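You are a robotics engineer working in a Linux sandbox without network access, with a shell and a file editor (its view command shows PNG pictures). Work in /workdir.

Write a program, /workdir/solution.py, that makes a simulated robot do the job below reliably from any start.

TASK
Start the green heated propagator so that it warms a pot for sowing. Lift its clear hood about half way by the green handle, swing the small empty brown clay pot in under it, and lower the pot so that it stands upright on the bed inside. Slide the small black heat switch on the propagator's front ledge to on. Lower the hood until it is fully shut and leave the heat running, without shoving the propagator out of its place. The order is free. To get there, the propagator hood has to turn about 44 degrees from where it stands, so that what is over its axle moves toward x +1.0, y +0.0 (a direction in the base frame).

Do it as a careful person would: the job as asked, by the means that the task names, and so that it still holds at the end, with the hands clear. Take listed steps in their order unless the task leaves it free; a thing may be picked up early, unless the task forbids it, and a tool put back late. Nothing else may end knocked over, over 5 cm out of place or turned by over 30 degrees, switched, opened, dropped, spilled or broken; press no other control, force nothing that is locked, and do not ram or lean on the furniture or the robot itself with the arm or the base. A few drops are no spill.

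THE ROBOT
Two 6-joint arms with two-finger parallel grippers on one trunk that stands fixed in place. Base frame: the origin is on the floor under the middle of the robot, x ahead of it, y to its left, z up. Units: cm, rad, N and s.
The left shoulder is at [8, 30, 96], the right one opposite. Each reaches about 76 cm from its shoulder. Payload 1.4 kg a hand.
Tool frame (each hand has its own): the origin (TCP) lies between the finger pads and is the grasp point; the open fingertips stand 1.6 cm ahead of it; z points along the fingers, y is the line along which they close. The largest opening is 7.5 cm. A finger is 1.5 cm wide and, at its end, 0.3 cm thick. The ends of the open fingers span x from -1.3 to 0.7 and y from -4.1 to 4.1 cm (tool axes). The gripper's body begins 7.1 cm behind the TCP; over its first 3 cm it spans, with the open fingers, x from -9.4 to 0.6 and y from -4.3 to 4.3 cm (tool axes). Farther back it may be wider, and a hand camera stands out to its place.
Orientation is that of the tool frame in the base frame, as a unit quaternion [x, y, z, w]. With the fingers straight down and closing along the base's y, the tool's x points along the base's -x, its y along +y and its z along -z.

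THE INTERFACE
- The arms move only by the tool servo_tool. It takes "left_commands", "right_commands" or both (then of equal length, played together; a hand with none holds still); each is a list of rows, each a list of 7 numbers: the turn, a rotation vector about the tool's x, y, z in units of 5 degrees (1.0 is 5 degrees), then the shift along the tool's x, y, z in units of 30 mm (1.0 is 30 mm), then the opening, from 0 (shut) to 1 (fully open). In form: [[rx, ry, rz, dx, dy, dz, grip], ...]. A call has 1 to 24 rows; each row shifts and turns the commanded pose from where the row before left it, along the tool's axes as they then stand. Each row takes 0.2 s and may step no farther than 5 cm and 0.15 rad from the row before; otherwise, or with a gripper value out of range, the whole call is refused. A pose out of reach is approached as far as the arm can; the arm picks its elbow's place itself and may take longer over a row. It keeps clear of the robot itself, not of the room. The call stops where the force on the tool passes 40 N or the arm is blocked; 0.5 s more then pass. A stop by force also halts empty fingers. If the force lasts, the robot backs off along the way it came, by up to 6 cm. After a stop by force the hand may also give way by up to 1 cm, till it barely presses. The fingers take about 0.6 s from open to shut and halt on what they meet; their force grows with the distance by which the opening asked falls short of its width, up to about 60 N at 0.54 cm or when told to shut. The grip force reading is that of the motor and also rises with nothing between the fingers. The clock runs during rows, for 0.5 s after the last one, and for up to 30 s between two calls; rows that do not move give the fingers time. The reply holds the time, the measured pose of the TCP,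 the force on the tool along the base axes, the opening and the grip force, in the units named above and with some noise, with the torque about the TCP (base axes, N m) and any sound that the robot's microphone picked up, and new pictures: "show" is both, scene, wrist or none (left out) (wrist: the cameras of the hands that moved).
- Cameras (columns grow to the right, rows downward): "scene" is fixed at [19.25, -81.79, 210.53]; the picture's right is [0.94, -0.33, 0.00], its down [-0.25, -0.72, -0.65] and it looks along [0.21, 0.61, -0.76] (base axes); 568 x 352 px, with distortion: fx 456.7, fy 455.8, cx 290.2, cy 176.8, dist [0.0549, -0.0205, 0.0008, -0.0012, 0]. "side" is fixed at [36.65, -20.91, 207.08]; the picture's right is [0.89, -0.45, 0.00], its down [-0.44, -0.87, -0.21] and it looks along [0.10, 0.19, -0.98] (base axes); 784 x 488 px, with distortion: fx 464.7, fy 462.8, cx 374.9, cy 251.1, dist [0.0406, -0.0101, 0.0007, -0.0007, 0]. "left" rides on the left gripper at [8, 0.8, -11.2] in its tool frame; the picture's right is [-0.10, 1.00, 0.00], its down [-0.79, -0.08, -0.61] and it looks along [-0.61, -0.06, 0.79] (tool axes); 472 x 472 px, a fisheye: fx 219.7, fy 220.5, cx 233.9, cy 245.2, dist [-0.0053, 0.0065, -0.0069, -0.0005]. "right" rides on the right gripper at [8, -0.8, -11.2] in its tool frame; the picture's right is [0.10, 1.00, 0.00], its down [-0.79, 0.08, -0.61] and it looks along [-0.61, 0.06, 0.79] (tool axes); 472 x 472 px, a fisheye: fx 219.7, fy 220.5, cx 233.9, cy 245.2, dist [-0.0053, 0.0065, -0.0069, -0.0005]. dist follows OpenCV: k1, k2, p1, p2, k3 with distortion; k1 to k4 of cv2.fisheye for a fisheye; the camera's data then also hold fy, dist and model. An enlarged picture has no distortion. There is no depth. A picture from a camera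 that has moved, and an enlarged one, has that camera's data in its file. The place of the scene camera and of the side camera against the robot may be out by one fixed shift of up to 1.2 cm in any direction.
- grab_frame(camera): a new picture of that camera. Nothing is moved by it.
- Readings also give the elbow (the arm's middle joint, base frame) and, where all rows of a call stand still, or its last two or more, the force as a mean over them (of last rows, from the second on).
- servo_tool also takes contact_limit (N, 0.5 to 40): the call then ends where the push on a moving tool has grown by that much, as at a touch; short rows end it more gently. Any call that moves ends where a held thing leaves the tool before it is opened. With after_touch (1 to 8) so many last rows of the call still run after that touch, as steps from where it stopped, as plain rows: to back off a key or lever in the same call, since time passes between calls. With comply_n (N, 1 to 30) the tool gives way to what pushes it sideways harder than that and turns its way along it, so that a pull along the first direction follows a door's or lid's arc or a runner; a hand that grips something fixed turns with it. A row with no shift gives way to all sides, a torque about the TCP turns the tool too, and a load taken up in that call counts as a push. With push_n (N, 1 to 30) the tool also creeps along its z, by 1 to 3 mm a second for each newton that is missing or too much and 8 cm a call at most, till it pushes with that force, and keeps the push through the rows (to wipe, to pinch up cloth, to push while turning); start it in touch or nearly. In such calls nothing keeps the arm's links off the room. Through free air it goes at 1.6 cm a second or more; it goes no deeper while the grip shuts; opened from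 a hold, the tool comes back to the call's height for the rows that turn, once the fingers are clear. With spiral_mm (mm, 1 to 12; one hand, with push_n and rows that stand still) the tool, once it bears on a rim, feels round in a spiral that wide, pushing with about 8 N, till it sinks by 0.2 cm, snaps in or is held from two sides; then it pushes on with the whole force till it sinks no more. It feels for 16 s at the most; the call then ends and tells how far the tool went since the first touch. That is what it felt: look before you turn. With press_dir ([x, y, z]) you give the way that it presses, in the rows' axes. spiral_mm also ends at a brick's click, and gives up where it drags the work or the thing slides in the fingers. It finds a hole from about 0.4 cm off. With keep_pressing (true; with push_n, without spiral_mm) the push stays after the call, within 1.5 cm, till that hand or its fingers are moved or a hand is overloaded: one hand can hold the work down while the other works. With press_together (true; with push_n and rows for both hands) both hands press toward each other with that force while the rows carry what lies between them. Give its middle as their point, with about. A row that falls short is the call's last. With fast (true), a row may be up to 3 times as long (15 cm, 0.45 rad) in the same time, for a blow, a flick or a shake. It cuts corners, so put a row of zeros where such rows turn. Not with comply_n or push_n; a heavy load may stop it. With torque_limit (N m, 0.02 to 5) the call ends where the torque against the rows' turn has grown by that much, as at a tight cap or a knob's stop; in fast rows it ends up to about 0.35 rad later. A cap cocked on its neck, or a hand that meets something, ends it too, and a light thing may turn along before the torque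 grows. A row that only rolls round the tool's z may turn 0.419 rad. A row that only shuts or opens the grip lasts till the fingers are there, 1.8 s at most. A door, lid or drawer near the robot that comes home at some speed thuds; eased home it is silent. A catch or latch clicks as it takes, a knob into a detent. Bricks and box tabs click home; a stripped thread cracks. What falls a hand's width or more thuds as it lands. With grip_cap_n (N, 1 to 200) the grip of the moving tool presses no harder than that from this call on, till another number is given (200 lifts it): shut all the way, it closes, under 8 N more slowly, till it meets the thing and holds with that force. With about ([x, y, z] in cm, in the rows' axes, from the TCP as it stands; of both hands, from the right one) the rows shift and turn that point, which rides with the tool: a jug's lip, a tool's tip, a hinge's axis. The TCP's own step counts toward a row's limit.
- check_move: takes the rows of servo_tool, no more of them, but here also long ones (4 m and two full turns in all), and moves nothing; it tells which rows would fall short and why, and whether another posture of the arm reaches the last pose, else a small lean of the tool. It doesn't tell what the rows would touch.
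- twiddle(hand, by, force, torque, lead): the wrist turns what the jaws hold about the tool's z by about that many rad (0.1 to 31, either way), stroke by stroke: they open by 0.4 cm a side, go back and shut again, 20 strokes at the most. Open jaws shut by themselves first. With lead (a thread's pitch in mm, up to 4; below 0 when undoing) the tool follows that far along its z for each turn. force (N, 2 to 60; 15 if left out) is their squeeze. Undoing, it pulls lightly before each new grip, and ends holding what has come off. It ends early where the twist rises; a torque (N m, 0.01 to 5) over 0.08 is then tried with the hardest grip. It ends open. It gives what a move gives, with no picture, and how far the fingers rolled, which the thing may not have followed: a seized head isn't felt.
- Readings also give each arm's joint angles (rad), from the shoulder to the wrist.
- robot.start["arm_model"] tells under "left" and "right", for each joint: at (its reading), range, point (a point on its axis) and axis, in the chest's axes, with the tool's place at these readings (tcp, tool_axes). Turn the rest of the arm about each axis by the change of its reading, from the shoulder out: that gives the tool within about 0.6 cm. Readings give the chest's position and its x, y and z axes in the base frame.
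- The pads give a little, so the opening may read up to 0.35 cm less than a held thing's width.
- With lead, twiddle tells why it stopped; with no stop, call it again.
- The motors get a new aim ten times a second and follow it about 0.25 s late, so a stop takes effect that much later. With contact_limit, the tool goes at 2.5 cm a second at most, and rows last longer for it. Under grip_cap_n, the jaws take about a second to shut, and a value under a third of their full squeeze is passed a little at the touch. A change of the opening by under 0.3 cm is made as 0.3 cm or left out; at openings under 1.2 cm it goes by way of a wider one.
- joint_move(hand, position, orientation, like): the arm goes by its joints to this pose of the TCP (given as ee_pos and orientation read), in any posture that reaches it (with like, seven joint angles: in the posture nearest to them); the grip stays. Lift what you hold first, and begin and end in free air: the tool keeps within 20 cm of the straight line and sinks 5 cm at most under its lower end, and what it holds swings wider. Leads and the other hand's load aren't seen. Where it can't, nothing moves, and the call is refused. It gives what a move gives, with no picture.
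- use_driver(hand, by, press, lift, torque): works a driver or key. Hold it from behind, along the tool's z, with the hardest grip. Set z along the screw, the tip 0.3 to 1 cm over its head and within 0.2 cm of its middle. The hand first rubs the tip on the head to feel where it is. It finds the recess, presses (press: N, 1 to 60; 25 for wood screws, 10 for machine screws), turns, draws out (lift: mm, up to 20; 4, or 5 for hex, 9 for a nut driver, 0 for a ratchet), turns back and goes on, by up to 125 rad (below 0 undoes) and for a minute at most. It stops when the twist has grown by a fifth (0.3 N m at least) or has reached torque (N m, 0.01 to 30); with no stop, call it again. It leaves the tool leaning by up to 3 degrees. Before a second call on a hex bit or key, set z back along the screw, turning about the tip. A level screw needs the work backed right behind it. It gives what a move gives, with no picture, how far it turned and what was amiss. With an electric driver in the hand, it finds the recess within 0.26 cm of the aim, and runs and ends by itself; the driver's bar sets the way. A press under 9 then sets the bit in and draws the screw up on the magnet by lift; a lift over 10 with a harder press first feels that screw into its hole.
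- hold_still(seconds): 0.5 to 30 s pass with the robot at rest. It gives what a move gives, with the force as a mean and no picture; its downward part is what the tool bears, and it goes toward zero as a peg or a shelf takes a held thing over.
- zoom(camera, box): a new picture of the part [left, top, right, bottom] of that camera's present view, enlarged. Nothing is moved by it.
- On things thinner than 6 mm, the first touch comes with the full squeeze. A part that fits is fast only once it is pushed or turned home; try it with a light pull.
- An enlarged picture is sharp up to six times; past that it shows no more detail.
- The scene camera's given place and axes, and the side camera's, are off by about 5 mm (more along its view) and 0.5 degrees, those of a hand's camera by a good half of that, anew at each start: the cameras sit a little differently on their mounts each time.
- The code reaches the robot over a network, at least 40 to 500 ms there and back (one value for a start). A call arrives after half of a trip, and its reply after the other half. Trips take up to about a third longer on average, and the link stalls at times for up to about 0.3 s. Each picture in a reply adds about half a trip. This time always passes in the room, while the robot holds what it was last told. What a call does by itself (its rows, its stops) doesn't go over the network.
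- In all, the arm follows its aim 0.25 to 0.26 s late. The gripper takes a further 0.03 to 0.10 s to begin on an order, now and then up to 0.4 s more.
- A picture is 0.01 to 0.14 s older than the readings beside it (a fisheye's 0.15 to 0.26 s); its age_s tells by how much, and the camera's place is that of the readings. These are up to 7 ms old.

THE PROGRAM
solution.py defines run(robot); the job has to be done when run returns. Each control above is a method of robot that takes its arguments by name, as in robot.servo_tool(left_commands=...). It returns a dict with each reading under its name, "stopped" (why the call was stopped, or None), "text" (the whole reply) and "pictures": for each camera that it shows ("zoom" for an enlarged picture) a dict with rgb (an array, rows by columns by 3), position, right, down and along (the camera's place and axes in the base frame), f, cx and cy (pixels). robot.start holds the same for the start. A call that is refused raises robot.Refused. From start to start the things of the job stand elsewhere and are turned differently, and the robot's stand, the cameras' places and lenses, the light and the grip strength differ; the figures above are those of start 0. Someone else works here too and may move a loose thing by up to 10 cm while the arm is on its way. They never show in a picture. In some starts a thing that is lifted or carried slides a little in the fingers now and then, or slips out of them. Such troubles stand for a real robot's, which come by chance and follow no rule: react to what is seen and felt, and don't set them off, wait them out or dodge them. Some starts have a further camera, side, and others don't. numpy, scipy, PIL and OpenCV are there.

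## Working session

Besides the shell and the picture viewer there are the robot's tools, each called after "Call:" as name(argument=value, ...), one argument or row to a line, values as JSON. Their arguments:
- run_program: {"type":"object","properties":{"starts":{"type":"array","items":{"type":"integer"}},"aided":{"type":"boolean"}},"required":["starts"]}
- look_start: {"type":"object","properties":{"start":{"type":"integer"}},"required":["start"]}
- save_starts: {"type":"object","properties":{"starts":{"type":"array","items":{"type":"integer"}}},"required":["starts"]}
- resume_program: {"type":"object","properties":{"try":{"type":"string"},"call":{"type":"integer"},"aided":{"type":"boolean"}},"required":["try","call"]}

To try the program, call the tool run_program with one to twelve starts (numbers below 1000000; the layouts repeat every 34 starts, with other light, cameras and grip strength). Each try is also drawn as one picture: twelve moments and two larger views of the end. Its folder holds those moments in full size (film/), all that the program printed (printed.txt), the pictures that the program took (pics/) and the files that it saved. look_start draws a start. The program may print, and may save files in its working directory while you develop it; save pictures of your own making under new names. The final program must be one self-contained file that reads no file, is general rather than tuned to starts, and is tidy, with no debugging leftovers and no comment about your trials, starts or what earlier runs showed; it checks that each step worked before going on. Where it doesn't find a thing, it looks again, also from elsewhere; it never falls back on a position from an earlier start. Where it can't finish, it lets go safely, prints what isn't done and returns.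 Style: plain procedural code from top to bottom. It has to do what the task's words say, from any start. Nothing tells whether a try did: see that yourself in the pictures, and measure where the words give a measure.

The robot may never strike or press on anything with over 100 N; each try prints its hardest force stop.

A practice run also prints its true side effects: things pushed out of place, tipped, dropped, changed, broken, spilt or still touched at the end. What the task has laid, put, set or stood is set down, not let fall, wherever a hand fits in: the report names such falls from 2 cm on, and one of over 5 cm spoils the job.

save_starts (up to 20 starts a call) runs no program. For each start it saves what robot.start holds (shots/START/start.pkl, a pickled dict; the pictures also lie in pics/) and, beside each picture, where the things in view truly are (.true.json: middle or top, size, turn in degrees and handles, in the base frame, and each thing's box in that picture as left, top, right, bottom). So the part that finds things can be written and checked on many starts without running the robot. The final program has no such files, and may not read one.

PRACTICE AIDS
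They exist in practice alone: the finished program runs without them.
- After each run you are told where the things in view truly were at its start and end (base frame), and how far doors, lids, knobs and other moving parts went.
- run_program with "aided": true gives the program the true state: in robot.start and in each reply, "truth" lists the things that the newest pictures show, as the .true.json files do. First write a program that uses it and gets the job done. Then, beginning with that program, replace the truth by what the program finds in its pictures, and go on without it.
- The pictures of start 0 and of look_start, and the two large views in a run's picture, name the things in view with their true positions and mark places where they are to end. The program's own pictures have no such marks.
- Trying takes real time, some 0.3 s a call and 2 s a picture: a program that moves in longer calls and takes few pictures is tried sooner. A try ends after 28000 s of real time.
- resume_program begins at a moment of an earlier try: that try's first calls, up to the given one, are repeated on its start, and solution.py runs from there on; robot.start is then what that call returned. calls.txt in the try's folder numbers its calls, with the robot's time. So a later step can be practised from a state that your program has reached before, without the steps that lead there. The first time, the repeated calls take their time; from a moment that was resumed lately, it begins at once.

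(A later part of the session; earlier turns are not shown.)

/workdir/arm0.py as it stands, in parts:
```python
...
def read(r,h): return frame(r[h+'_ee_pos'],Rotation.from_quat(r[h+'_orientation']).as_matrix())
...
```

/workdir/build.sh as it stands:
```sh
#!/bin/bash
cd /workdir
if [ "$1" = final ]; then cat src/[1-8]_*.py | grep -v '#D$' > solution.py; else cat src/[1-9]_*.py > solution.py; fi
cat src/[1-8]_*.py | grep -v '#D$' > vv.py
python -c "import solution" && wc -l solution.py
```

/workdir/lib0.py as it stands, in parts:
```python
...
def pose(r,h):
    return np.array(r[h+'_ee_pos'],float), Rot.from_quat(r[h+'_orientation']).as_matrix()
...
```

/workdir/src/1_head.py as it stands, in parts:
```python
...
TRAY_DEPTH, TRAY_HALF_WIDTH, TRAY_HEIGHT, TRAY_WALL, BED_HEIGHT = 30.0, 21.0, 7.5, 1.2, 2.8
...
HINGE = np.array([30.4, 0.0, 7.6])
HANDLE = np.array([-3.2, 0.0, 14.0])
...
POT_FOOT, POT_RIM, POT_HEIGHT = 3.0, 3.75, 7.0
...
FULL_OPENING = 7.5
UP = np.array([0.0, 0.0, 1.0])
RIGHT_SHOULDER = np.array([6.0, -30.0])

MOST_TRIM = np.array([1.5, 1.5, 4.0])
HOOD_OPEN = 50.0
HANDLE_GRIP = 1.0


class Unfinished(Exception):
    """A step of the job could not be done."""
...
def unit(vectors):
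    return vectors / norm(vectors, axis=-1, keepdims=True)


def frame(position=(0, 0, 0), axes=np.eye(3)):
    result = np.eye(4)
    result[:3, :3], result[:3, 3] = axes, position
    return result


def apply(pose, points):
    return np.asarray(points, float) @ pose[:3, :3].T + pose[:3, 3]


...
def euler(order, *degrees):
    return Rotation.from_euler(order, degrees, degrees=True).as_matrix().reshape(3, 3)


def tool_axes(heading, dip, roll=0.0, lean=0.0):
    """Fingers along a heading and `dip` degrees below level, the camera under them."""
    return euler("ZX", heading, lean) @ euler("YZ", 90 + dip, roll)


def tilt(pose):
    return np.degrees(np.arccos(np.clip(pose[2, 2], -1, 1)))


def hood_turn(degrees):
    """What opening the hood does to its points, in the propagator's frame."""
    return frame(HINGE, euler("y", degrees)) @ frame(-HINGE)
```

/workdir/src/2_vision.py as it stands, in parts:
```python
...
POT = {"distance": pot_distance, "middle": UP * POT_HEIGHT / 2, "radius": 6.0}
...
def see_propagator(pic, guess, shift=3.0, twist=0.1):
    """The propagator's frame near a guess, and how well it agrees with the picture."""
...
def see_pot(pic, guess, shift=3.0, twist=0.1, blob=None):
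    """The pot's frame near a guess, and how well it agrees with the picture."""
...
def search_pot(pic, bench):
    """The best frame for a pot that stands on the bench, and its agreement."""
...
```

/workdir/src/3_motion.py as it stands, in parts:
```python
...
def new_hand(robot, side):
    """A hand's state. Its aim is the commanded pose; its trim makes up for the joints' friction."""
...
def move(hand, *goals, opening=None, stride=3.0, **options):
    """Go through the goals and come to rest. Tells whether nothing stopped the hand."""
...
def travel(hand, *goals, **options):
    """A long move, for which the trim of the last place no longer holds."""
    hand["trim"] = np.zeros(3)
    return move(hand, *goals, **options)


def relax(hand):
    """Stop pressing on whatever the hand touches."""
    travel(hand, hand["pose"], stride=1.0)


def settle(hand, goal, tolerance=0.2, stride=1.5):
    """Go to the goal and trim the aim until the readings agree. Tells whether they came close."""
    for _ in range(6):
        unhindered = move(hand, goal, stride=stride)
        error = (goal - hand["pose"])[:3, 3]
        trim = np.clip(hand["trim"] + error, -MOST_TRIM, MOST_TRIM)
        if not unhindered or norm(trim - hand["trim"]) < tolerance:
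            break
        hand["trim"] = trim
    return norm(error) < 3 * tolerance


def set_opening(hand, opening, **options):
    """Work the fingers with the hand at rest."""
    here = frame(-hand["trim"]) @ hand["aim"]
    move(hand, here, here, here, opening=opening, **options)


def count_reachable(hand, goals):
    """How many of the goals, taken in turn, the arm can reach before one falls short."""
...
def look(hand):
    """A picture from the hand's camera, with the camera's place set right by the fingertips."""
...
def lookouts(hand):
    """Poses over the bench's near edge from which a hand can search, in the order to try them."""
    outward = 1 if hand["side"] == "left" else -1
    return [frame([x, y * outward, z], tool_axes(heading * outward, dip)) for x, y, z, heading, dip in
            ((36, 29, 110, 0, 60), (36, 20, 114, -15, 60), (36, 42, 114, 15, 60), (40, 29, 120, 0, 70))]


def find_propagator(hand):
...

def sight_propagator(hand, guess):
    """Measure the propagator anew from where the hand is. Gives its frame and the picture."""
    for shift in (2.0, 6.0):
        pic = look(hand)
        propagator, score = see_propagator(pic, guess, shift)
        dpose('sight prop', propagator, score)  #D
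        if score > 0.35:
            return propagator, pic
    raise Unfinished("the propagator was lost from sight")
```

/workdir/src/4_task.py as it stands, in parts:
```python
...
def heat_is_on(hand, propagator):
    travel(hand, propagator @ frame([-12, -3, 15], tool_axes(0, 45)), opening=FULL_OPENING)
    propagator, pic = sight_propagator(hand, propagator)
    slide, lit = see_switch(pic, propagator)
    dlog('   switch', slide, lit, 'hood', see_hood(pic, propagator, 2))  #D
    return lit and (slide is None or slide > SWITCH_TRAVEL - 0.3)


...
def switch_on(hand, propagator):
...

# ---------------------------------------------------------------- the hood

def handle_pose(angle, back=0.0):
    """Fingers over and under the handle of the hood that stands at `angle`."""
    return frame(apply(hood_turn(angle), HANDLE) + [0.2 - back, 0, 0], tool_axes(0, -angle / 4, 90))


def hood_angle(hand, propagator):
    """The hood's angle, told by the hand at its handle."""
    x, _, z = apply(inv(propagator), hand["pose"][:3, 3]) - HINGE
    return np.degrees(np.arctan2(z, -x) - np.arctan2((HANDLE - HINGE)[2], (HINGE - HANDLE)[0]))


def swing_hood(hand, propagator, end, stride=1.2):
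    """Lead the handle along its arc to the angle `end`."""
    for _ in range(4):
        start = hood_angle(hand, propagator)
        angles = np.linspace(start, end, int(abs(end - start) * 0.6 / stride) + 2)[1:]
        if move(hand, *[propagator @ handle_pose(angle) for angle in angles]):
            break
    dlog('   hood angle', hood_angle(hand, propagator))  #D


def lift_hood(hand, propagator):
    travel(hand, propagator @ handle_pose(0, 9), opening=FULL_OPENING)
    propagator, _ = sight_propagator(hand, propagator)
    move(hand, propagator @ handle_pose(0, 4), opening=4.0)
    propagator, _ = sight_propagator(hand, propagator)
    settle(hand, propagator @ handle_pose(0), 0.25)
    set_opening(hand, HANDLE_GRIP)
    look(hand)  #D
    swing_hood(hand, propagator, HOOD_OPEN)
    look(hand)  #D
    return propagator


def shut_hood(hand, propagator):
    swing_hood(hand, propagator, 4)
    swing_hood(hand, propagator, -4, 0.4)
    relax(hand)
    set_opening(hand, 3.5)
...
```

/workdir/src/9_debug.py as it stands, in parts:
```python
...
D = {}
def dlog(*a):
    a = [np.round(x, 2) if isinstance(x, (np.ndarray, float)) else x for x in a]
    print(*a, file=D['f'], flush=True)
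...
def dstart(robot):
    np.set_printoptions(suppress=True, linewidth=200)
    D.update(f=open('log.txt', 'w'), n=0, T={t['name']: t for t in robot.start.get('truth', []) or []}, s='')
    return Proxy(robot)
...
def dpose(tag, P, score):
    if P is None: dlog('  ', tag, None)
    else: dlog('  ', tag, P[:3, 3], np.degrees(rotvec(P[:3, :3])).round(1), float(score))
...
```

View /workdir/v/a.png

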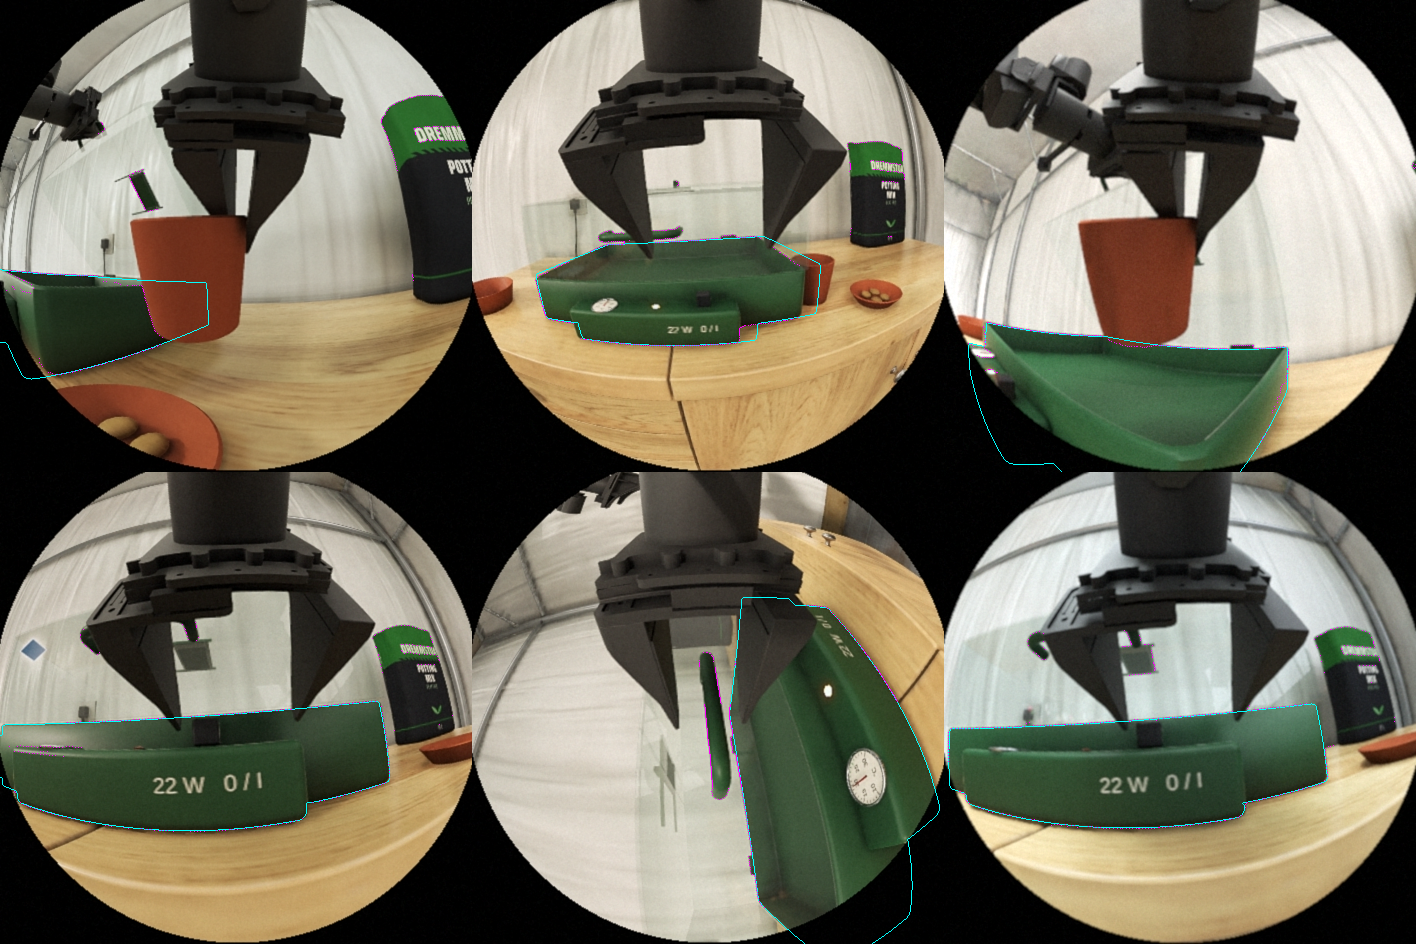

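```bash
cd /workdir && python - <<'EOF'
s=open('src/3_motion.py').read()
a=s.index('def settle(');b=s.index('def set_opening')
s=s[:a]+'''def settle(hand, goal, tolerance=0.2, stride=1.5, axes=(1, 1, 1)):
    """Go to the goal and trim the aim until the readings agree with it along the given base axes."""
    for _ in range(5):
        unhindered = move(hand, goal, stride=stride)
        error = (goal - hand["pose"])[:3, 3] * axes
        if not unhindered or norm(error) < tolerance or norm(hand["trim"] + error) > 2.5:
            break
        hand["trim"] = hand["trim"] + error
    return norm(error) < 3 * tolerance


'''+s[b:]
s=s.replace("(40, 29, 120, 0, 70)","(42, 29, 116, 0, 50)")
a=s.index('def sight_propagator(')
s=s[:a]+'''def sight_propagator(hand, guess):
    """Measure the propagator anew from where the hand is. Gives its frame and the picture."""
    for _ in range(2):
        pic = look(hand)
        best, best_score = see_propagator(pic, guess, 2.0)
        for offset in (0, -3, 3):
            if best_score < 0.7:
                other, score = see_propagator(pic, best @ frame([0, offset, 0]), 8.0)
                if score > best_score + 0.03:
                    best, best_score = other, score
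        dpose('sight prop', best, best_score)  #D
        if best_score > 0.4:
            return best, pic
    raise Unfinished("the propagator was lost from sight")

'''
open('src/3_motion.py','w').write(s)
s=open('src/1_head.py').read()
s=s.replace('MOST_TRIM = np.array([1.5, 1.5, 4.0])\n','').replace('HANDLE_GRIP = 1.0\n','')
open('src/1_head.py','w').write(s)
s=open('src/4_task.py').read()
s=s[:s.index('# ---------------------------------------------------------------- the hood')]
s+='''# ---------------------------------------------------------------- the hood

def handle_pose(angle, back=0.0):
    """Fingers over and under the handle of the hood that stands at `angle`."""
    return frame(apply(hood_turn(angle), HANDLE) + [0.2 - back, 0, 0], tool_axes(0, -angle / 4, 90))


def hood_angle(hand, propagator):
    """The hood's angle, told by the hand at its handle."""
    x, _, z = apply(inv(propagator), hand["pose"][:3, 3]) - HINGE
    return np.degrees(np.arctan2(z, -x) - np.arctan2((HANDLE - HINGE)[2], (HINGE - HANDLE)[0]))


def grip_handle(hand):
    """Shut the fingers. Tells whether the handle is between them."""
    set_opening(hand, 0.0, grip_cap_n=15)
    return 0.55 < hand["width"] < 1.4


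def take_handle(hand, propagator):
    """Grip the shut hood's handle. Gives the propagator's frame as measured from there."""
    for _ in range(3):
        travel(hand, propagator @ handle_pose(0, 9), opening=4.0)
        propagator, _ = sight_propagator(hand, propagator)
        move(hand, propagator @ handle_pose(0, 4))
        propagator, _ = sight_propagator(hand, propagator)
        settle(hand, propagator @ handle_pose(0), 0.25)
        if grip_handle(hand):
            return propagator
        set_opening(hand, 4.0)
    raise Unfinished("the hood's handle could not be gripped")


def swing_hood(hand, propagator, end, stride=1.5):
    """Lead the handle along its arc, loosely, so that the arm cannot drag the propagator."""
    set_opening(hand, 1.35)
    start = hood_angle(hand, propagator)
    angles = np.linspace(start, end, int(abs(end - start) * 0.6 / stride) + 2)[1:]
    move(hand, *[propagator @ handle_pose(angle) for angle in angles])
    dlog('   hood angle', hood_angle(hand, propagator))  #D


def lift_hood(hand, propagator):
    aim = HOOD_OPEN
    for _ in range(3):
        swing_hood(hand, propagator, aim)
        missing = HOOD_OPEN - hood_angle(hand, propagator)
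        if missing < 1.0:
            break
        aim += min(missing, 4.0)
    look(hand)  #D
    if not grip_handle(hand) or missing > 5.0:
        raise Unfinished("the hood did not come up")


def lower_hood(hand, propagator):
    swing_hood(hand, propagator, 4)
    swing_hood(hand, propagator, -3, 0.35)
    if hood_angle(hand, propagator) > 0.8:
        swing_hood(hand, propagator, -7, 0.35)
    relax(hand)
    set_opening(hand, 3.5)
    move(hand, propagator @ handle_pose(0, 9), stride=1.5)


# ---------------------------------------------------------------- the pot

def bearing(pose):
    """The heading from the right shoulder to a frame, in degrees."""
    x, y = pose[:2, 3] - RIGHT_SHOULDER
    return np.degrees(np.arctan2(y, x))


def outward(pose, swivel=0.0):
    """The frame, turned about its z until its x points away from the right shoulder."""
    left = unit(np.cross(pose[:3, 2], euler("z", bearing(pose) + swivel)[:, 0]))
    return frame(pose[:3, 3], np.column_stack([np.cross(left, pose[:3, 2]), left, pose[:3, 2]]))


def last_in_reach(hand, choices, poses):
    """The last of the choices whose pose the arm reaches with a little to spare."""
    count = count_reachable(hand, [frame(euler("z", bearing(pose)) @ [0.8, 0, 0]) @ pose for pose in poses])
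    if count == 0:
        raise Unfinished("the right arm does not reach far enough")
    dlog('   choice', choices[count - 1])  #D
    return choices[count - 1]


def wall_pose(pot, dip, above=0.0, back=0.0):
    """The tool's pose with one finger in the pot, just clear of its rim, and one to its right."""
    tip = [1.6 - back, -3.05, POT_HEIGHT - 3.6 * np.tan(np.radians(dip)) + above]
    return outward(pot, -8) @ frame(tip, tool_axes(0, dip, lean=6)) @ frame([-0.5, 0, -1.6])


def find_pot(hand, bench):
    for lookout in lookouts(hand):
        travel(hand, lookout, opening=FULL_OPENING)
        pot, score = search_pot(look(hand), bench)
        dpose('search pot', pot, score)  #D
        if score > 0.5:
            return pot
    raise Unfinished("the pot was not found")


def sight_pot(hand, guess):
    """The pot's frame, measured anew near a guess; None where it is not seen there."""
    pot, score = see_pot(look(hand), guess)
    dpose('sight pot', pot, score)  #D
    return pot if score > 0.5 and norm((pot - guess)[:3, 3]) < 3 else None


def sight_held(hand, held):
    """The pot's frame in the tool's axes, or None where the fingers have lost it."""
    pot = sight_pot(hand, hand["pose"] @ held) if holds(hand) else None
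    if pot is not None: dpose('tool in pot', carry_pose(inv(hand["pose"]) @ pot, frame([7, -30, 0]), 0, 0) @ frame(axes=euler('y', -90)) - frame([7, -30, 0]) + np.eye(4), hand["width"])  #D
    return None if pot is None else inv(hand["pose"]) @ pot


def holds(hand):
    return hand["opening"] == 0 and hand["width"] > 0.15


def pick_pot(hand, pot):
    """Take the pot by its wall. Gives the frame in which it stands, or None."""
    dips = [21, 26, 31, 36]
    dip = last_in_reach(hand, dips, [wall_pose(pot, dip, 6) for dip in dips])
    travel(hand, wall_pose(pot, dip, 9, 7), opening=3.6)
    for above, tolerance in ((4.0, 0.4), (0.0, 0.25)):
        pot = sight_pot(hand, pot)
        if pot is None:
            return None
        move(hand, wall_pose(pot, dip, 3.5 + 0.6 * above))
        settle(hand, wall_pose(pot, dip, above), tolerance, 1.0)
    pot = sight_pot(hand, pot)
    if pot is None or norm((wall_pose(pot, dip) - hand["pose"])[:3, 3]) > 1.0:
        return None
    dpose('tool in grasp', inv(wall_pose(pot, dip)) @ hand["pose"], 0)  #D
    set_opening(hand, 1.5)
    set_opening(hand, 0.0)
    return pot if holds(hand) else None


def carry_pose(held, place, lean, swivel=-12):
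    """The tool's pose that has the held pot over `place`, leaning back by `lean` degrees."""
    axis = held[:3, 2]
    ahead = unit(np.cross([0, 1, 0], axis))
    squared = frame(held[:3, 3], np.column_stack([ahead, np.cross(axis, ahead), axis]))
    leaning = frame(UP * POT_FOOT * np.sin(np.radians(lean)), euler("y", -lean))
    return outward(place, swivel) @ leaning @ inv(squared)


def carry(hand, held, place, swivel=-12):
    """Take the pot to a place, leaning it no more than the arm's reach calls for."""
    leans = list(range(33, -1, -3))
    lean = last_in_reach(hand, leans, [carry_pose(held, place, lean, swivel) for lean in leans])
    return travel(hand, carry_pose(held, place, lean, swivel), stride=1.8) and holds(hand)


def at_height(pose, height):
    return frame(UP * (height - pose[2, 3])) @ pose


def bed_spot(inset):
    """A place at the bed's level, `inset` from the tray's front and from its right side."""
    return frame([inset, inset - TRAY_HALF_WIDTH, BED_HEIGHT])


def lower_until_it_stands(hand):
    """The soft arm hangs below its aim while it bears the pot, and stays above it afterward."""
    for _ in range(20):
        height = hand["pose"][2, 3]
        move(hand, frame(-hand["trim"] - UP * 0.9) @ hand["aim"], stride=0.35)
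        if not holds(hand) or hand["pose"][2, 3] > max(height - 0.25, hand["aim"][2, 3] + 0.3):
            return


def let_go_of_pot(hand):
    relax(hand)
    if hand["opening"] < 1.6:
        set_opening(hand, 1.6)
        set_opening(hand, 3.2)
    move(hand, frame(UP * 4) @ hand["pose"] @ frame([0, 0, -5.0]), stride=0.8)


def place_pot(hand, pot, propagator):
    """Carry the pot low to the tray's side, over its wall and down onto the bed."""
    held, bench = inv(hand["pose"]) @ pot, pot[2, 3]
    low, high = bench + 5.5, bench + TRAY_HEIGHT + 5.0
    beside = propagator @ frame([10, -TRAY_HALF_WIDTH - 10, 0])
    for place, height in ((pot, low), (beside, low), (beside, high), (propagator @ bed_spot(0), high)):
        if not carry(hand, held, at_height(place, height), 0):
            return
        held = sight_held(hand, held)
        if held is None:
            return
    propagator, _ = sight_propagator(hand, propagator)
    dpot(inv(propagator) @ hand["pose"] @ held)  #D
    choices = [(5.7 + lean / 30, lean) for lean in range(24, -1, -2)] + [(7, 0), (8, 0), (9, 0)]
    choices = choices[:8] + [(7, 10), (7, 7), (7, 4), (7, 0), (8, 0), (9, 0)]
    inset, lean = last_in_reach(hand, choices, [frame(UP) @ carry_pose(held, propagator @ bed_spot(inset), lean)
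                                                for inset, lean in choices])
    spot = propagator @ bed_spot(inset)
    if not carry(hand, held, at_height(spot, high)):
        return
    held = sight_held(hand, held)
    if held is None:
        return
    dpot(inv(propagator) @ hand["pose"] @ held)  #D
    dpot(inv(sight_propagator(hand, propagator)[0]) @ hand["pose"] @ held)  #D
    hand["trim"] = np.clip((hand["aim"] - hand["pose"])[:3, 3], -0.5, 0.5) * [1, 1, 0]
    move(hand, frame(UP * 2.5) @ carry_pose(held, spot, lean + 2), stride=0.6)
    dpot(inv(propagator) @ hand["pose"] @ held)  #D
    move(hand, carry_pose(held, spot, lean), stride=0.4)
    lower_until_it_stands(hand)
    dpot(inv(propagator) @ hand["pose"] @ held)  #D


def pot_is_on_bed(hand, propagator):
    spot = propagator @ bed_spot(7)
    travel(hand, outward(spot) @ frame([-13, 0, 18], tool_axes(0, 42)))
    propagator, pic = sight_propagator(hand, propagator)
    pot, score = see_pot(pic, propagator @ bed_spot(7))
    dpose('placed', inv(propagator) @ pot, score)  #D
    dpot(inv(propagator) @ pot)  #D
    return score > 0.25


def run(robot):
    robot = dstart(robot)  #D
    left, right = new_hand(robot, "left"), new_hand(robot, "right")
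    for hand in (left, right):
        look(hand)
        travel(hand, frame([-5, 0, 1]) @ hand["pose"])
    propagator = find_propagator(left)
    switch_on(left, propagator)
    propagator = take_handle(left, propagator)
    lift_hood(left, propagator)
    for _ in range(3):
        pot = find_pot(right, propagator[2, 3])
        seen, _ = sight_propagator(right, propagator)
        pot = pick_pot(right, pot)
        if pot is not None:
            place_pot(right, pot, seen)
        placed = holds(right)
        if placed:
            lower_until_it_stands(right)
        let_go_of_pot(right)
        if placed and pot_is_on_bed(right, seen):
            break
        dlog('RETRY')  #D
    travel(right, lookouts(right)[0])
    lower_hood(left, propagator)
    heat_is_on(left, propagator)
'''
s=s.replace('''    lower_until_it_stands(hand)
    dpot(inv(propagator) @ hand["pose"] @ held)  #D
''','''    dpot(inv(propagator) @ hand["pose"] @ held)  #D
''')
open('src/4_task.py','w').write(s)
open('src/9_debug.py','a').write('''def dpot(local):
    c = apply(local, [0, 0, 3.5]); T = D['T']
    if 'clay pot' in T:
        p = T['heated propagator']; P = frame(p['centre'], euler('z', p['yaw'])) @ frame([-13, 0, -3.7])
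        dlog('   POT local', c, 'true-est', apply(inv(P), T['clay pot']['centre']) - c, 'tilt', tilt(local), T['clay pot']['tilt'])
    else: dlog('   POT local', c, 'tilt', tilt(local))
''')
EOF
./build.sh
cat > lg.sh <<'EOF'
#!/bin/bash
# lg.sh run pattern
for d in $(ls -d /workdir/runs/$1_* | sort -V); do echo == $(basename $d); grep -E "$2" $d/log.txt | sed 's/<p[a-z]*_pot//; s/np.float64//g; s/np.int64//g' | cut -c1-${3:-170}; done
EOF
chmod +x lg.sh
```

```text
808 solution.py
```

Call:
run_program(
  starts=[0,10,15,28],
  aided=true,
)

```text
start 0: the program ran to its end; ended at 166 s after 94 calls; force stops 0; side effects: propagator was pushed out of place; propagator hood is still touched; picture: runs/010_start0/film.png
truly, at the start (base frame, cm): propagator hood middle [70.7, 23.0, 102.8], turned to -0.0 degrees (shut 0.0, open 100.0); clay pot middle [57.4, -34.0, 90.5], turned 144.0 degrees; propagator bed top [71.0, 23.0, 89.8], turned 0.0 degrees; heat switch middle [54.0, 17.5, 92.9], slid to 0.0 (shut 0.0, open 1.4); broad bean seed middle [53.6, -9.1, 87.7], turned -13.0 degrees; broad bean seed middle [56.4, -9.1, 87.7], turned 2.0 degrees; bean saucer middle [55.0, -8.0, 88.0], turned 0.0 degrees; broad bean seed middle [53.6, -6.9, 87.7], turned 3.0 degrees; broad bean seed middle [56.4, -6.9, 87.7], turned -12.0 degrees; heated propagator middle [69.0, 23.0, 90.7], turned 0.0 degrees; vent slider middle [71.0, 20.5, 106.7], slid to 0.0 (shut 0.0, open 4.8); top chest drawer middle [69.3, 55.0, 74.4], slid to 0.0 (shut 0.0, open 44.5); right store cupboard door middle [50.7, -42.7, 49.0], turned to 0.0 degrees (shut 0.0, open 108.0); soaking saucer middle [59.0, 68.0, 89.0], turned 0.0 degrees
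truly, at the end (base frame, cm): propagator hood middle [61.4, 20.8, 102.8], turned to -0.0 degrees (shut 0.0, open 100.0); clay pot middle [53.7, 7.4, 93.3], turned 165.0 degrees; propagator bed top [61.7, 20.7, 89.8], turned -5.0 degrees; heat switch middle [44.2, 15.4, 92.9], slid to 1.4 (shut 0.0, open 1.4); vent slider middle [61.5, 18.2, 106.7], slid to 0.0 (shut 0.0, open 4.8); heated propagator middle [59.7, 20.9, 90.7], turned -5.0 degrees; broad bean seed middle [53.6, -6.9, 87.7], turned 3.0 degrees; broad bean seed middle [56.4, -6.9, 87.7], turned -12.0 degrees; bean saucer middle [55.0, -8.0, 88.0], turned 0.0 degrees; broad bean seed middle [53.6, -9.1, 87.7], turned -13.0 degrees; broad bean seed middle [56.4, -9.1, 87.7], turned 2.0 degrees
truly, parts that move: propagator hood turns from 0 (shut) to 100 (open) degrees: -0 at the start, -0 to 46.3 on the way, -0 at the end; heat switch slides from 0 (shut) to 14 (open) mm: 0 at the start, 0 to 14 on the way, 14 at the end; vent slider slides from 0 (shut) to 48 (open) mm: 0 at the start, 0 to 0 on the way, 0 at the end; top chest drawer slides from 0 (shut) to 445 (open) mm: 0 at the start, 0 to 0 on the way, 0 at the end; right store cupboard door turns from 0 (shut) to 108 (open) degrees: 0 at the start, 0 to 0 on the way, 0 at the end

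start 10: the program ran to its end; ended at 117 s after 93 calls; force stops 0; side effects: none; picture: runs/010_start10/film.png
truly, at the start (base frame, cm): propagator hood middle [70.7, 33.0, 102.8], turned to -0.0 degrees (shut 0.0, open 100.0); clay pot middle [55.7, -27.8, 90.5], turned -99.0 degrees; propagator bed top [71.0, 33.0, 89.8], turned 0.0 degrees; heat switch middle [54.0, 27.5, 92.9], slid to 0.0 (shut 0.0, open 1.4); heated propagator middle [69.0, 33.0, 90.7], turned 0.0 degrees; broad bean seed middle [53.6, 3.1, 87.7], turned 3.0 degrees; broad bean seed middle [56.4, 3.1, 87.7], turned -12.0 degrees; bean saucer middle [55.0, 2.0, 88.0], turned 0.0 degrees; broad bean seed middle [53.6, 0.9, 87.7], turned -13.0 degrees; broad bean seed middle [56.4, 0.9, 87.7], turned 2.0 degrees; vent slider middle [71.0, 30.5, 106.7], slid to 0.0 (shut 0.0, open 4.8); right store cupboard door middle [50.7, -32.7, 49.0], turned to 0.0 degrees (shut 0.0, open 108.0); left store cupboard door middle [50.7, 12.3, 49.0], turned to 0.0 degrees (shut 0.0, open 108.0)
truly, at the end (base frame, cm): propagator hood middle [82.2, 33.1, 111.8], turned to 48.9 degrees (shut 0.0, open 100.0); clay pot middle [62.8, 18.6, 93.3], turned -98.0 degrees; propagator bed top [71.0, 33.0, 89.8], turned 0.0 degrees; heat switch middle [54.0, 26.2, 92.9], slid to 1.4 (shut 0.0, open 1.4); heated propagator middle [69.0, 33.0, 90.7], turned 0.0 degrees; broad bean seed middle [53.6, 3.1, 87.7], turned 3.0 degrees; broad bean seed middle [56.4, 3.1, 87.7], turned -12.0 degrees; bean saucer middle [55.0, 2.0, 88.0], turned 0.0 degrees; broad bean seed middle [53.6, 0.9, 87.7], turned -13.0 degrees; broad bean seed middle [56.4, 0.9, 87.7], turned 2.0 degrees; vent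 slider middle [85.3, 30.5, 114.2], slid to 0.0 (shut 0.0, open 4.8)
truly, parts that move: propagator hood turns from 0 (shut) to 100 (open) degrees: -0 at the start, -0 to 48.9 on the way, 48.9 at the end; heat switch slides from 0 (shut) to 14 (open) mm: 0 at the start, 0 to 14 on the way, 14 at the end; vent slider slides from 0 (shut) to 48 (open) mm: 0 at the start, 0 to 0 on the way, 0 at the end; right store cupboard door turns from 0 (shut) to 108 (open) degrees: 0 at the start, 0 to 0 on the way, 0 at the end; left store cupboard door turns from 0 (shut) to 108 (open) degrees: 0 at the start, 0 to 0 on the way, 0 at the end; top chest drawer slides from 0 (shut) to 445 (open) mm: 0 at the start, 0 to 0 on the way, 0 at the end

start 15: the program ran to its end; ended at 169 s after 134 calls; force stops 0; side effects: none; picture: runs/010_start15/film.png
truly, at the start (base frame, cm): propagator hood middle [70.7, 28.0, 102.8], turned to -0.0 degrees (shut 0.0, open 100.0); clay pot middle [65.3, -33.0, 90.5], turned -144.0 degrees; propagator bed top [71.0, 28.0, 89.8], turned 0.0 degrees; heat switch middle [54.0, 22.5, 92.9], slid to 0.0 (shut 0.0, open 1.4); broad bean seed middle [53.6, -4.1, 87.7], turned -13.0 degrees; broad bean seed middle [56.4, -4.1, 87.7], turned 2.0 degrees; bean saucer middle [55.0, -3.0, 88.0], turned 0.0 degrees; broad bean seed middle [53.6, -1.9, 87.7], turned 3.0 degrees; broad bean seed middle [56.4, -1.9, 87.7], turned -12.0 degrees; heated propagator middle [69.0, 28.0, 90.7], turned 0.0 degrees; right store cupboard door middle [50.7, -37.7, 49.0], turned to 0.0 degrees (shut 0.0, open 108.0); vent slider middle [71.0, 25.5, 106.7], slid to 0.0 (shut 0.0, open 4.8)
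truly, at the end (base frame, cm): propagator hood middle [81.6, 28.1, 111.7], turned to 46.8 degrees (shut 0.0, open 100.0); clay pot middle [63.9, 14.1, 93.3], turned -152.0 degrees; propagator bed top [71.0, 28.0, 89.8], turned 0.0 degrees; heat switch middle [53.9, 21.2, 92.9], slid to 1.4 (shut 0.0, open 1.4); heated propagator middle [69.0, 28.1, 90.7], turned 0.0 degrees; broad bean seed middle [53.6, -1.9, 87.7], turned 3.0 degrees; broad bean seed middle [56.4, -1.9, 87.7], turned -12.0 degrees; bean saucer middle [55.0, -3.0, 88.0], turned 0.0 degrees; broad bean seed middle [53.6, -4.1, 87.7], turned -13.0 degrees; broad bean seed middle [56.4, -4.1, 87.7], turned 2.0 degrees; vent slider middle [84.6, 25.5, 114.1], slid to 0.0 (shut 0.0, open 4.8)
truly, parts that move: propagator hood turns from 0 (shut) to 100 (open) degrees: -0 at the start, -0 to 47.3 on the way, 46.8 at the end; heat switch slides from 0 (shut) to 14 (open) mm: 0 at the start, 0 to 14 on the way, 14 at the end; right store cupboard door turns from 0 (shut) to 108 (open) degrees: 0 at the start, 0 to 0 on the way, 0 at the end; vent slider slides from 0 (shut) to 48 (open) mm: 0 at the start, 0 to 0 on the way, 0 at the end; top chest drawer slides from 0 (shut) to 445 (open) mm: 0 at the start, 0 to 0 on the way, 0 at the end

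start 28: the program crashed; ended at 94 s after 62 calls; force stops 0; side effects: propagator hood is still touched; picture: runs/010_start28/film.png
truly, at the start (base frame, cm): propagator hood middle [70.7, 23.0, 102.8], turned to -0.0 degrees (shut 0.0, open 100.0); clay pot middle [68.9, -36.3, 90.5], turned 25.0 degrees; propagator bed top [71.0, 23.0, 89.8], turned 0.0 degrees; heat switch middle [54.0, 17.5, 92.9], slid to 0.0 (shut 0.0, open 1.4); broad bean seed middle [53.6, -9.1, 87.7], turned -13.0 degrees; broad bean seed middle [56.4, -9.1, 87.7], turned 2.0 degrees; bean saucer middle [55.0, -8.0, 88.0], turned 0.0 degrees; broad bean seed middle [53.6, -6.9, 87.7], turned 3.0 degrees; broad bean seed middle [56.4, -6.9, 87.7], turned -12.0 degrees; heated propagator middle [69.0, 23.0, 90.7], turned 0.0 degrees; vent slider middle [71.0, 20.5, 106.7], slid to 0.0 (shut 0.0, open 4.8); top chest drawer middle [69.3, 55.0, 74.4], slid to 0.0 (shut 0.0, open 44.5); soaking saucer middle [59.0, 68.0, 89.0], turned 0.0 degrees; right store cupboard door middle [50.7, -42.7, 49.0], turned to 0.0 degrees (shut 0.0, open 108.0)
truly, at the end (base frame, cm): propagator hood middle [81.1, 23.1, 111.5], turned to 45.1 degrees (shut 0.0, open 100.0); clay pot middle [71.2, -39.3, 90.5], turned 14.0 degrees; propagator bed top [71.0, 23.1, 89.8], turned 0.0 degrees; heat switch middle [53.9, 16.2, 92.9], slid to 1.4 (shut 0.0, open 1.4); vent slider middle [84.0, 20.5, 114.1], slid to 0.0 (shut 0.0, open 4.8); heated propagator middle [69.0, 23.1, 90.7], turned 0.0 degrees; broad bean seed middle [53.6, -9.1, 87.7], turned -13.0 degrees; broad bean seed middle [53.6, -6.9, 87.7], turned 3.0 degrees; bean saucer middle [55.0, -8.0, 88.0], turned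 0.0 degrees; broad bean seed middle [56.4, -9.1, 87.7], turned 2.0 degrees; broad bean seed middle [56.4, -6.9, 87.7], turned -12.0 degrees
truly, parts that move: propagator hood turns from 0 (shut) to 100 (open) degrees: -0 at the start, -0 to 45.1 on the way, 45.1 at the end; heat switch slides from 0 (shut) to 14 (open) mm: 0 at the start, 0 to 14 on the way, 14 at the end; vent slider slides from 0 (shut) to 48 (open) mm: 0 at the start, 0 to 0 on the way, 0 at the end; top chest drawer slides from 0 (shut) to 445 (open) mm: 0 at the start, 0 to 0 on the way, 0 at the end; right store cupboard door turns from 0 (shut) to 108 (open) degrees: 0 at the start, 0 to 0 on the way, 0 at the end
Traceback (most recent call last):
  File "solution.py", line 746, in run
    pot = pick_pot(right, pot)
  File "solution.py", line 632, in pick_pot
    dip = last_in_reach(hand, dips, [wall_pose(pot, dip, 6) for dip in dips])
  File "solution.py", line 590, in last_in_reach
    raise Unfinished("the right arm does not reach far enough")
<run_path>.Unfinished: the right arm does not reach far enough
```

```bash
cd /workdir && ./lg.sh 010 'POT|RETRY|choice \(|placed|hood angle|switch [-0-9N]|stopped|out of reach'
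```

```text
== 010_start0
   switch 0.2 False hood 0.0
   switch 1.53 True hood 0.0
#30 t=44 l take_handle at [ 46.61  23.3  100.77] lag [-1.48 -0.2   0.73] trim [0. 0. 0.] F=[-2  1  2] w=4.0 gf=0.0  ['left hand out of reach, approached as far as the arm
   hood angle 49.88
   POT local [ -1.93 -21.01  13.63] true-est [0.13 0.31 0.17] tilt 3.91 4
   choice (7, 7)
   POT local [  5.72 -15.25  15.07] true-est [-0.12  0.55 -0.07] tilt 16.0 17
   POT local [  5.87 -15.3   15.02] true-est [-0.27  0.6  -0.02] tilt 15.82 17
#71 t=103 r place_pot at [ 63.17   6.01 100.16] lag [-1.06 -0.47  1.89] trim [0.5 0.5 0. ] F=[-5 -4 -2] w=0.8 gf=59.6  ['right hand out of reach, approached as far as the
   POT local [  5.97 -14.36  11.09] true-est [ 0.33  0.26 -0.39] tilt 11.16 12
#72 t=105 r place_pot at [63.58  5.87 97.16] lag [-0.34 -0.18  1.48] trim [0. 0. 0.] F=[-3 -1 -1] w=0.8 gf=60.7  ['right hand out of reach, approached as far as the arm c
   POT local [  6.31 -14.38   8.1 ] true-est [ 0.49  0.28 -0.4 ] tilt 8.55 9
   placed [  7.17 -14.47   3.02] [-0.1 -0.7  0.2] 0.72
   POT local [  7.12 -14.46   6.52] true-est [ 0.48  0.66 -0.22] tilt 0.72 0
   hood angle 17.49
   hood angle 13.93
   hood angle 12.51
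#90 t=156 l travel<relax<lower_hood at [ 51.3   23.9  111.11] lag [-0.29  0.13  1.16] trim [0. 0. 0.] F=[ 1 -2  2] w=1.38 gf=0.0  ['left hand out of reach, approached as 
   switch 1.6 True hood 0.0
== 010_start10
   switch 0.1 False hood 0.0
   switch 1.53 True hood 0.0
   hood angle 48.88
   hood angle 50.29
   POT local [ -1.25 -20.24  15.16] true-est [0.25 0.44 0.14] tilt 7.5 11
   choice (6.3, 18)
   POT local [  4.56 -15.76  15.62] true-est [0.24 0.86 0.28] tilt 25.74 28
   POT local [  3.23 -15.66  16.08] true-est [ 1.57  0.76 -0.18] tilt 25.51 28
   POT local [  5.18 -15.08   8.66] true-est [-0.18  0.88  0.14] tilt 18.48 21
   POT local [  5.48 -14.89   7.02] true-est [-0.18  0.89  0.18] tilt 18.15 21
#82 t=93 r travel<pot_is_on_bed at [ 55.62  12.25 105.85] lag [ 3.1   0.26 -3.29] trim [0. 0. 0.] F=[-5 -6 -3] w=3.22 gf=0.2  ['right hand out of reach, approached as far
   placed [  6.84 -14.61   2.81] [ 1.5 -2.6 -1.9] 0.76
   POT local [  6.68 -14.7    6.31] true-est [ 0.12  0.3  -0.01] tilt 3.05 0
   hood angle 4.55
   hood angle -2.58
   switch 1.6 True hood None
== 010_start15
   switch 0.13 False hood 0.0
   switch 1.73 True hood 0.0
   hood angle 49.63
#81 t=101 r travel<pot_is_on_bed at [ 54.13   4.58 108.13] lag [ 1.13 -1.82 -0.36] trim [0. 0. 0.] F=[-3 -1  1] w=3.15 gf=0.1  ["right hand out of reach, approached as fa
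   placed [  7.  -14.    2.8] [-0. -0. -0.] 0.0
   POT local [  7.  -14.    6.3] true-est [  6.5 -15.2  -2.8] tilt 0.0 0
RETRY
   POT local [  0.09 -21.29  12.91] true-est [0.11 0.39 0.19] tilt 4.39 4
   choice (7, 7)
   POT local [  6.07 -14.95  14.39] true-est [0.23 0.45 0.21] tilt 10.13 10
   POT local [  6.12 -14.75  14.62] true-est [ 0.18  0.25 -0.02] tilt 9.76 10
   POT local [  6.34 -14.45   7.77] true-est [0.16 0.45 0.23] tilt 6.84 7
   POT local [  6.67 -14.22   6.37] true-est [0.13 0.52 0.23] tilt 6.45 6
#123 t=145 r travel<pot_is_on_bed at [ 54.73   6.45 107.4 ] lag [ 1.65  0.31 -1.21] trim [0. 0. 0.] F=[2 1 1] w=3.19 gf=0.0  ['right hand out of reach, approached as far 
   placed [  7.96 -14.14   2.76] [ 0.8 -1.1  0.1] 0.88
   POT local [  7.89 -14.19   6.26] true-est [0.01 0.19 0.04] tilt 1.42 0
   hood angle 5.35
   hood angle -1.51
   switch 1.58 True hood None
== 010_start28
   switch 0.18 False hood 0.0
   switch 1.58 True hood 0.0
   hood angle 49.33
#54 t=80 r travel<carry at [ 69.41 -39.23  99.52] lag [-0.01  0.37  0.33] trim [0. 0. 0.] F=[0 1 0] w=0.0 gf=40.4 stopped in row 5 (right hand): the held thing left the t
RETRY
```

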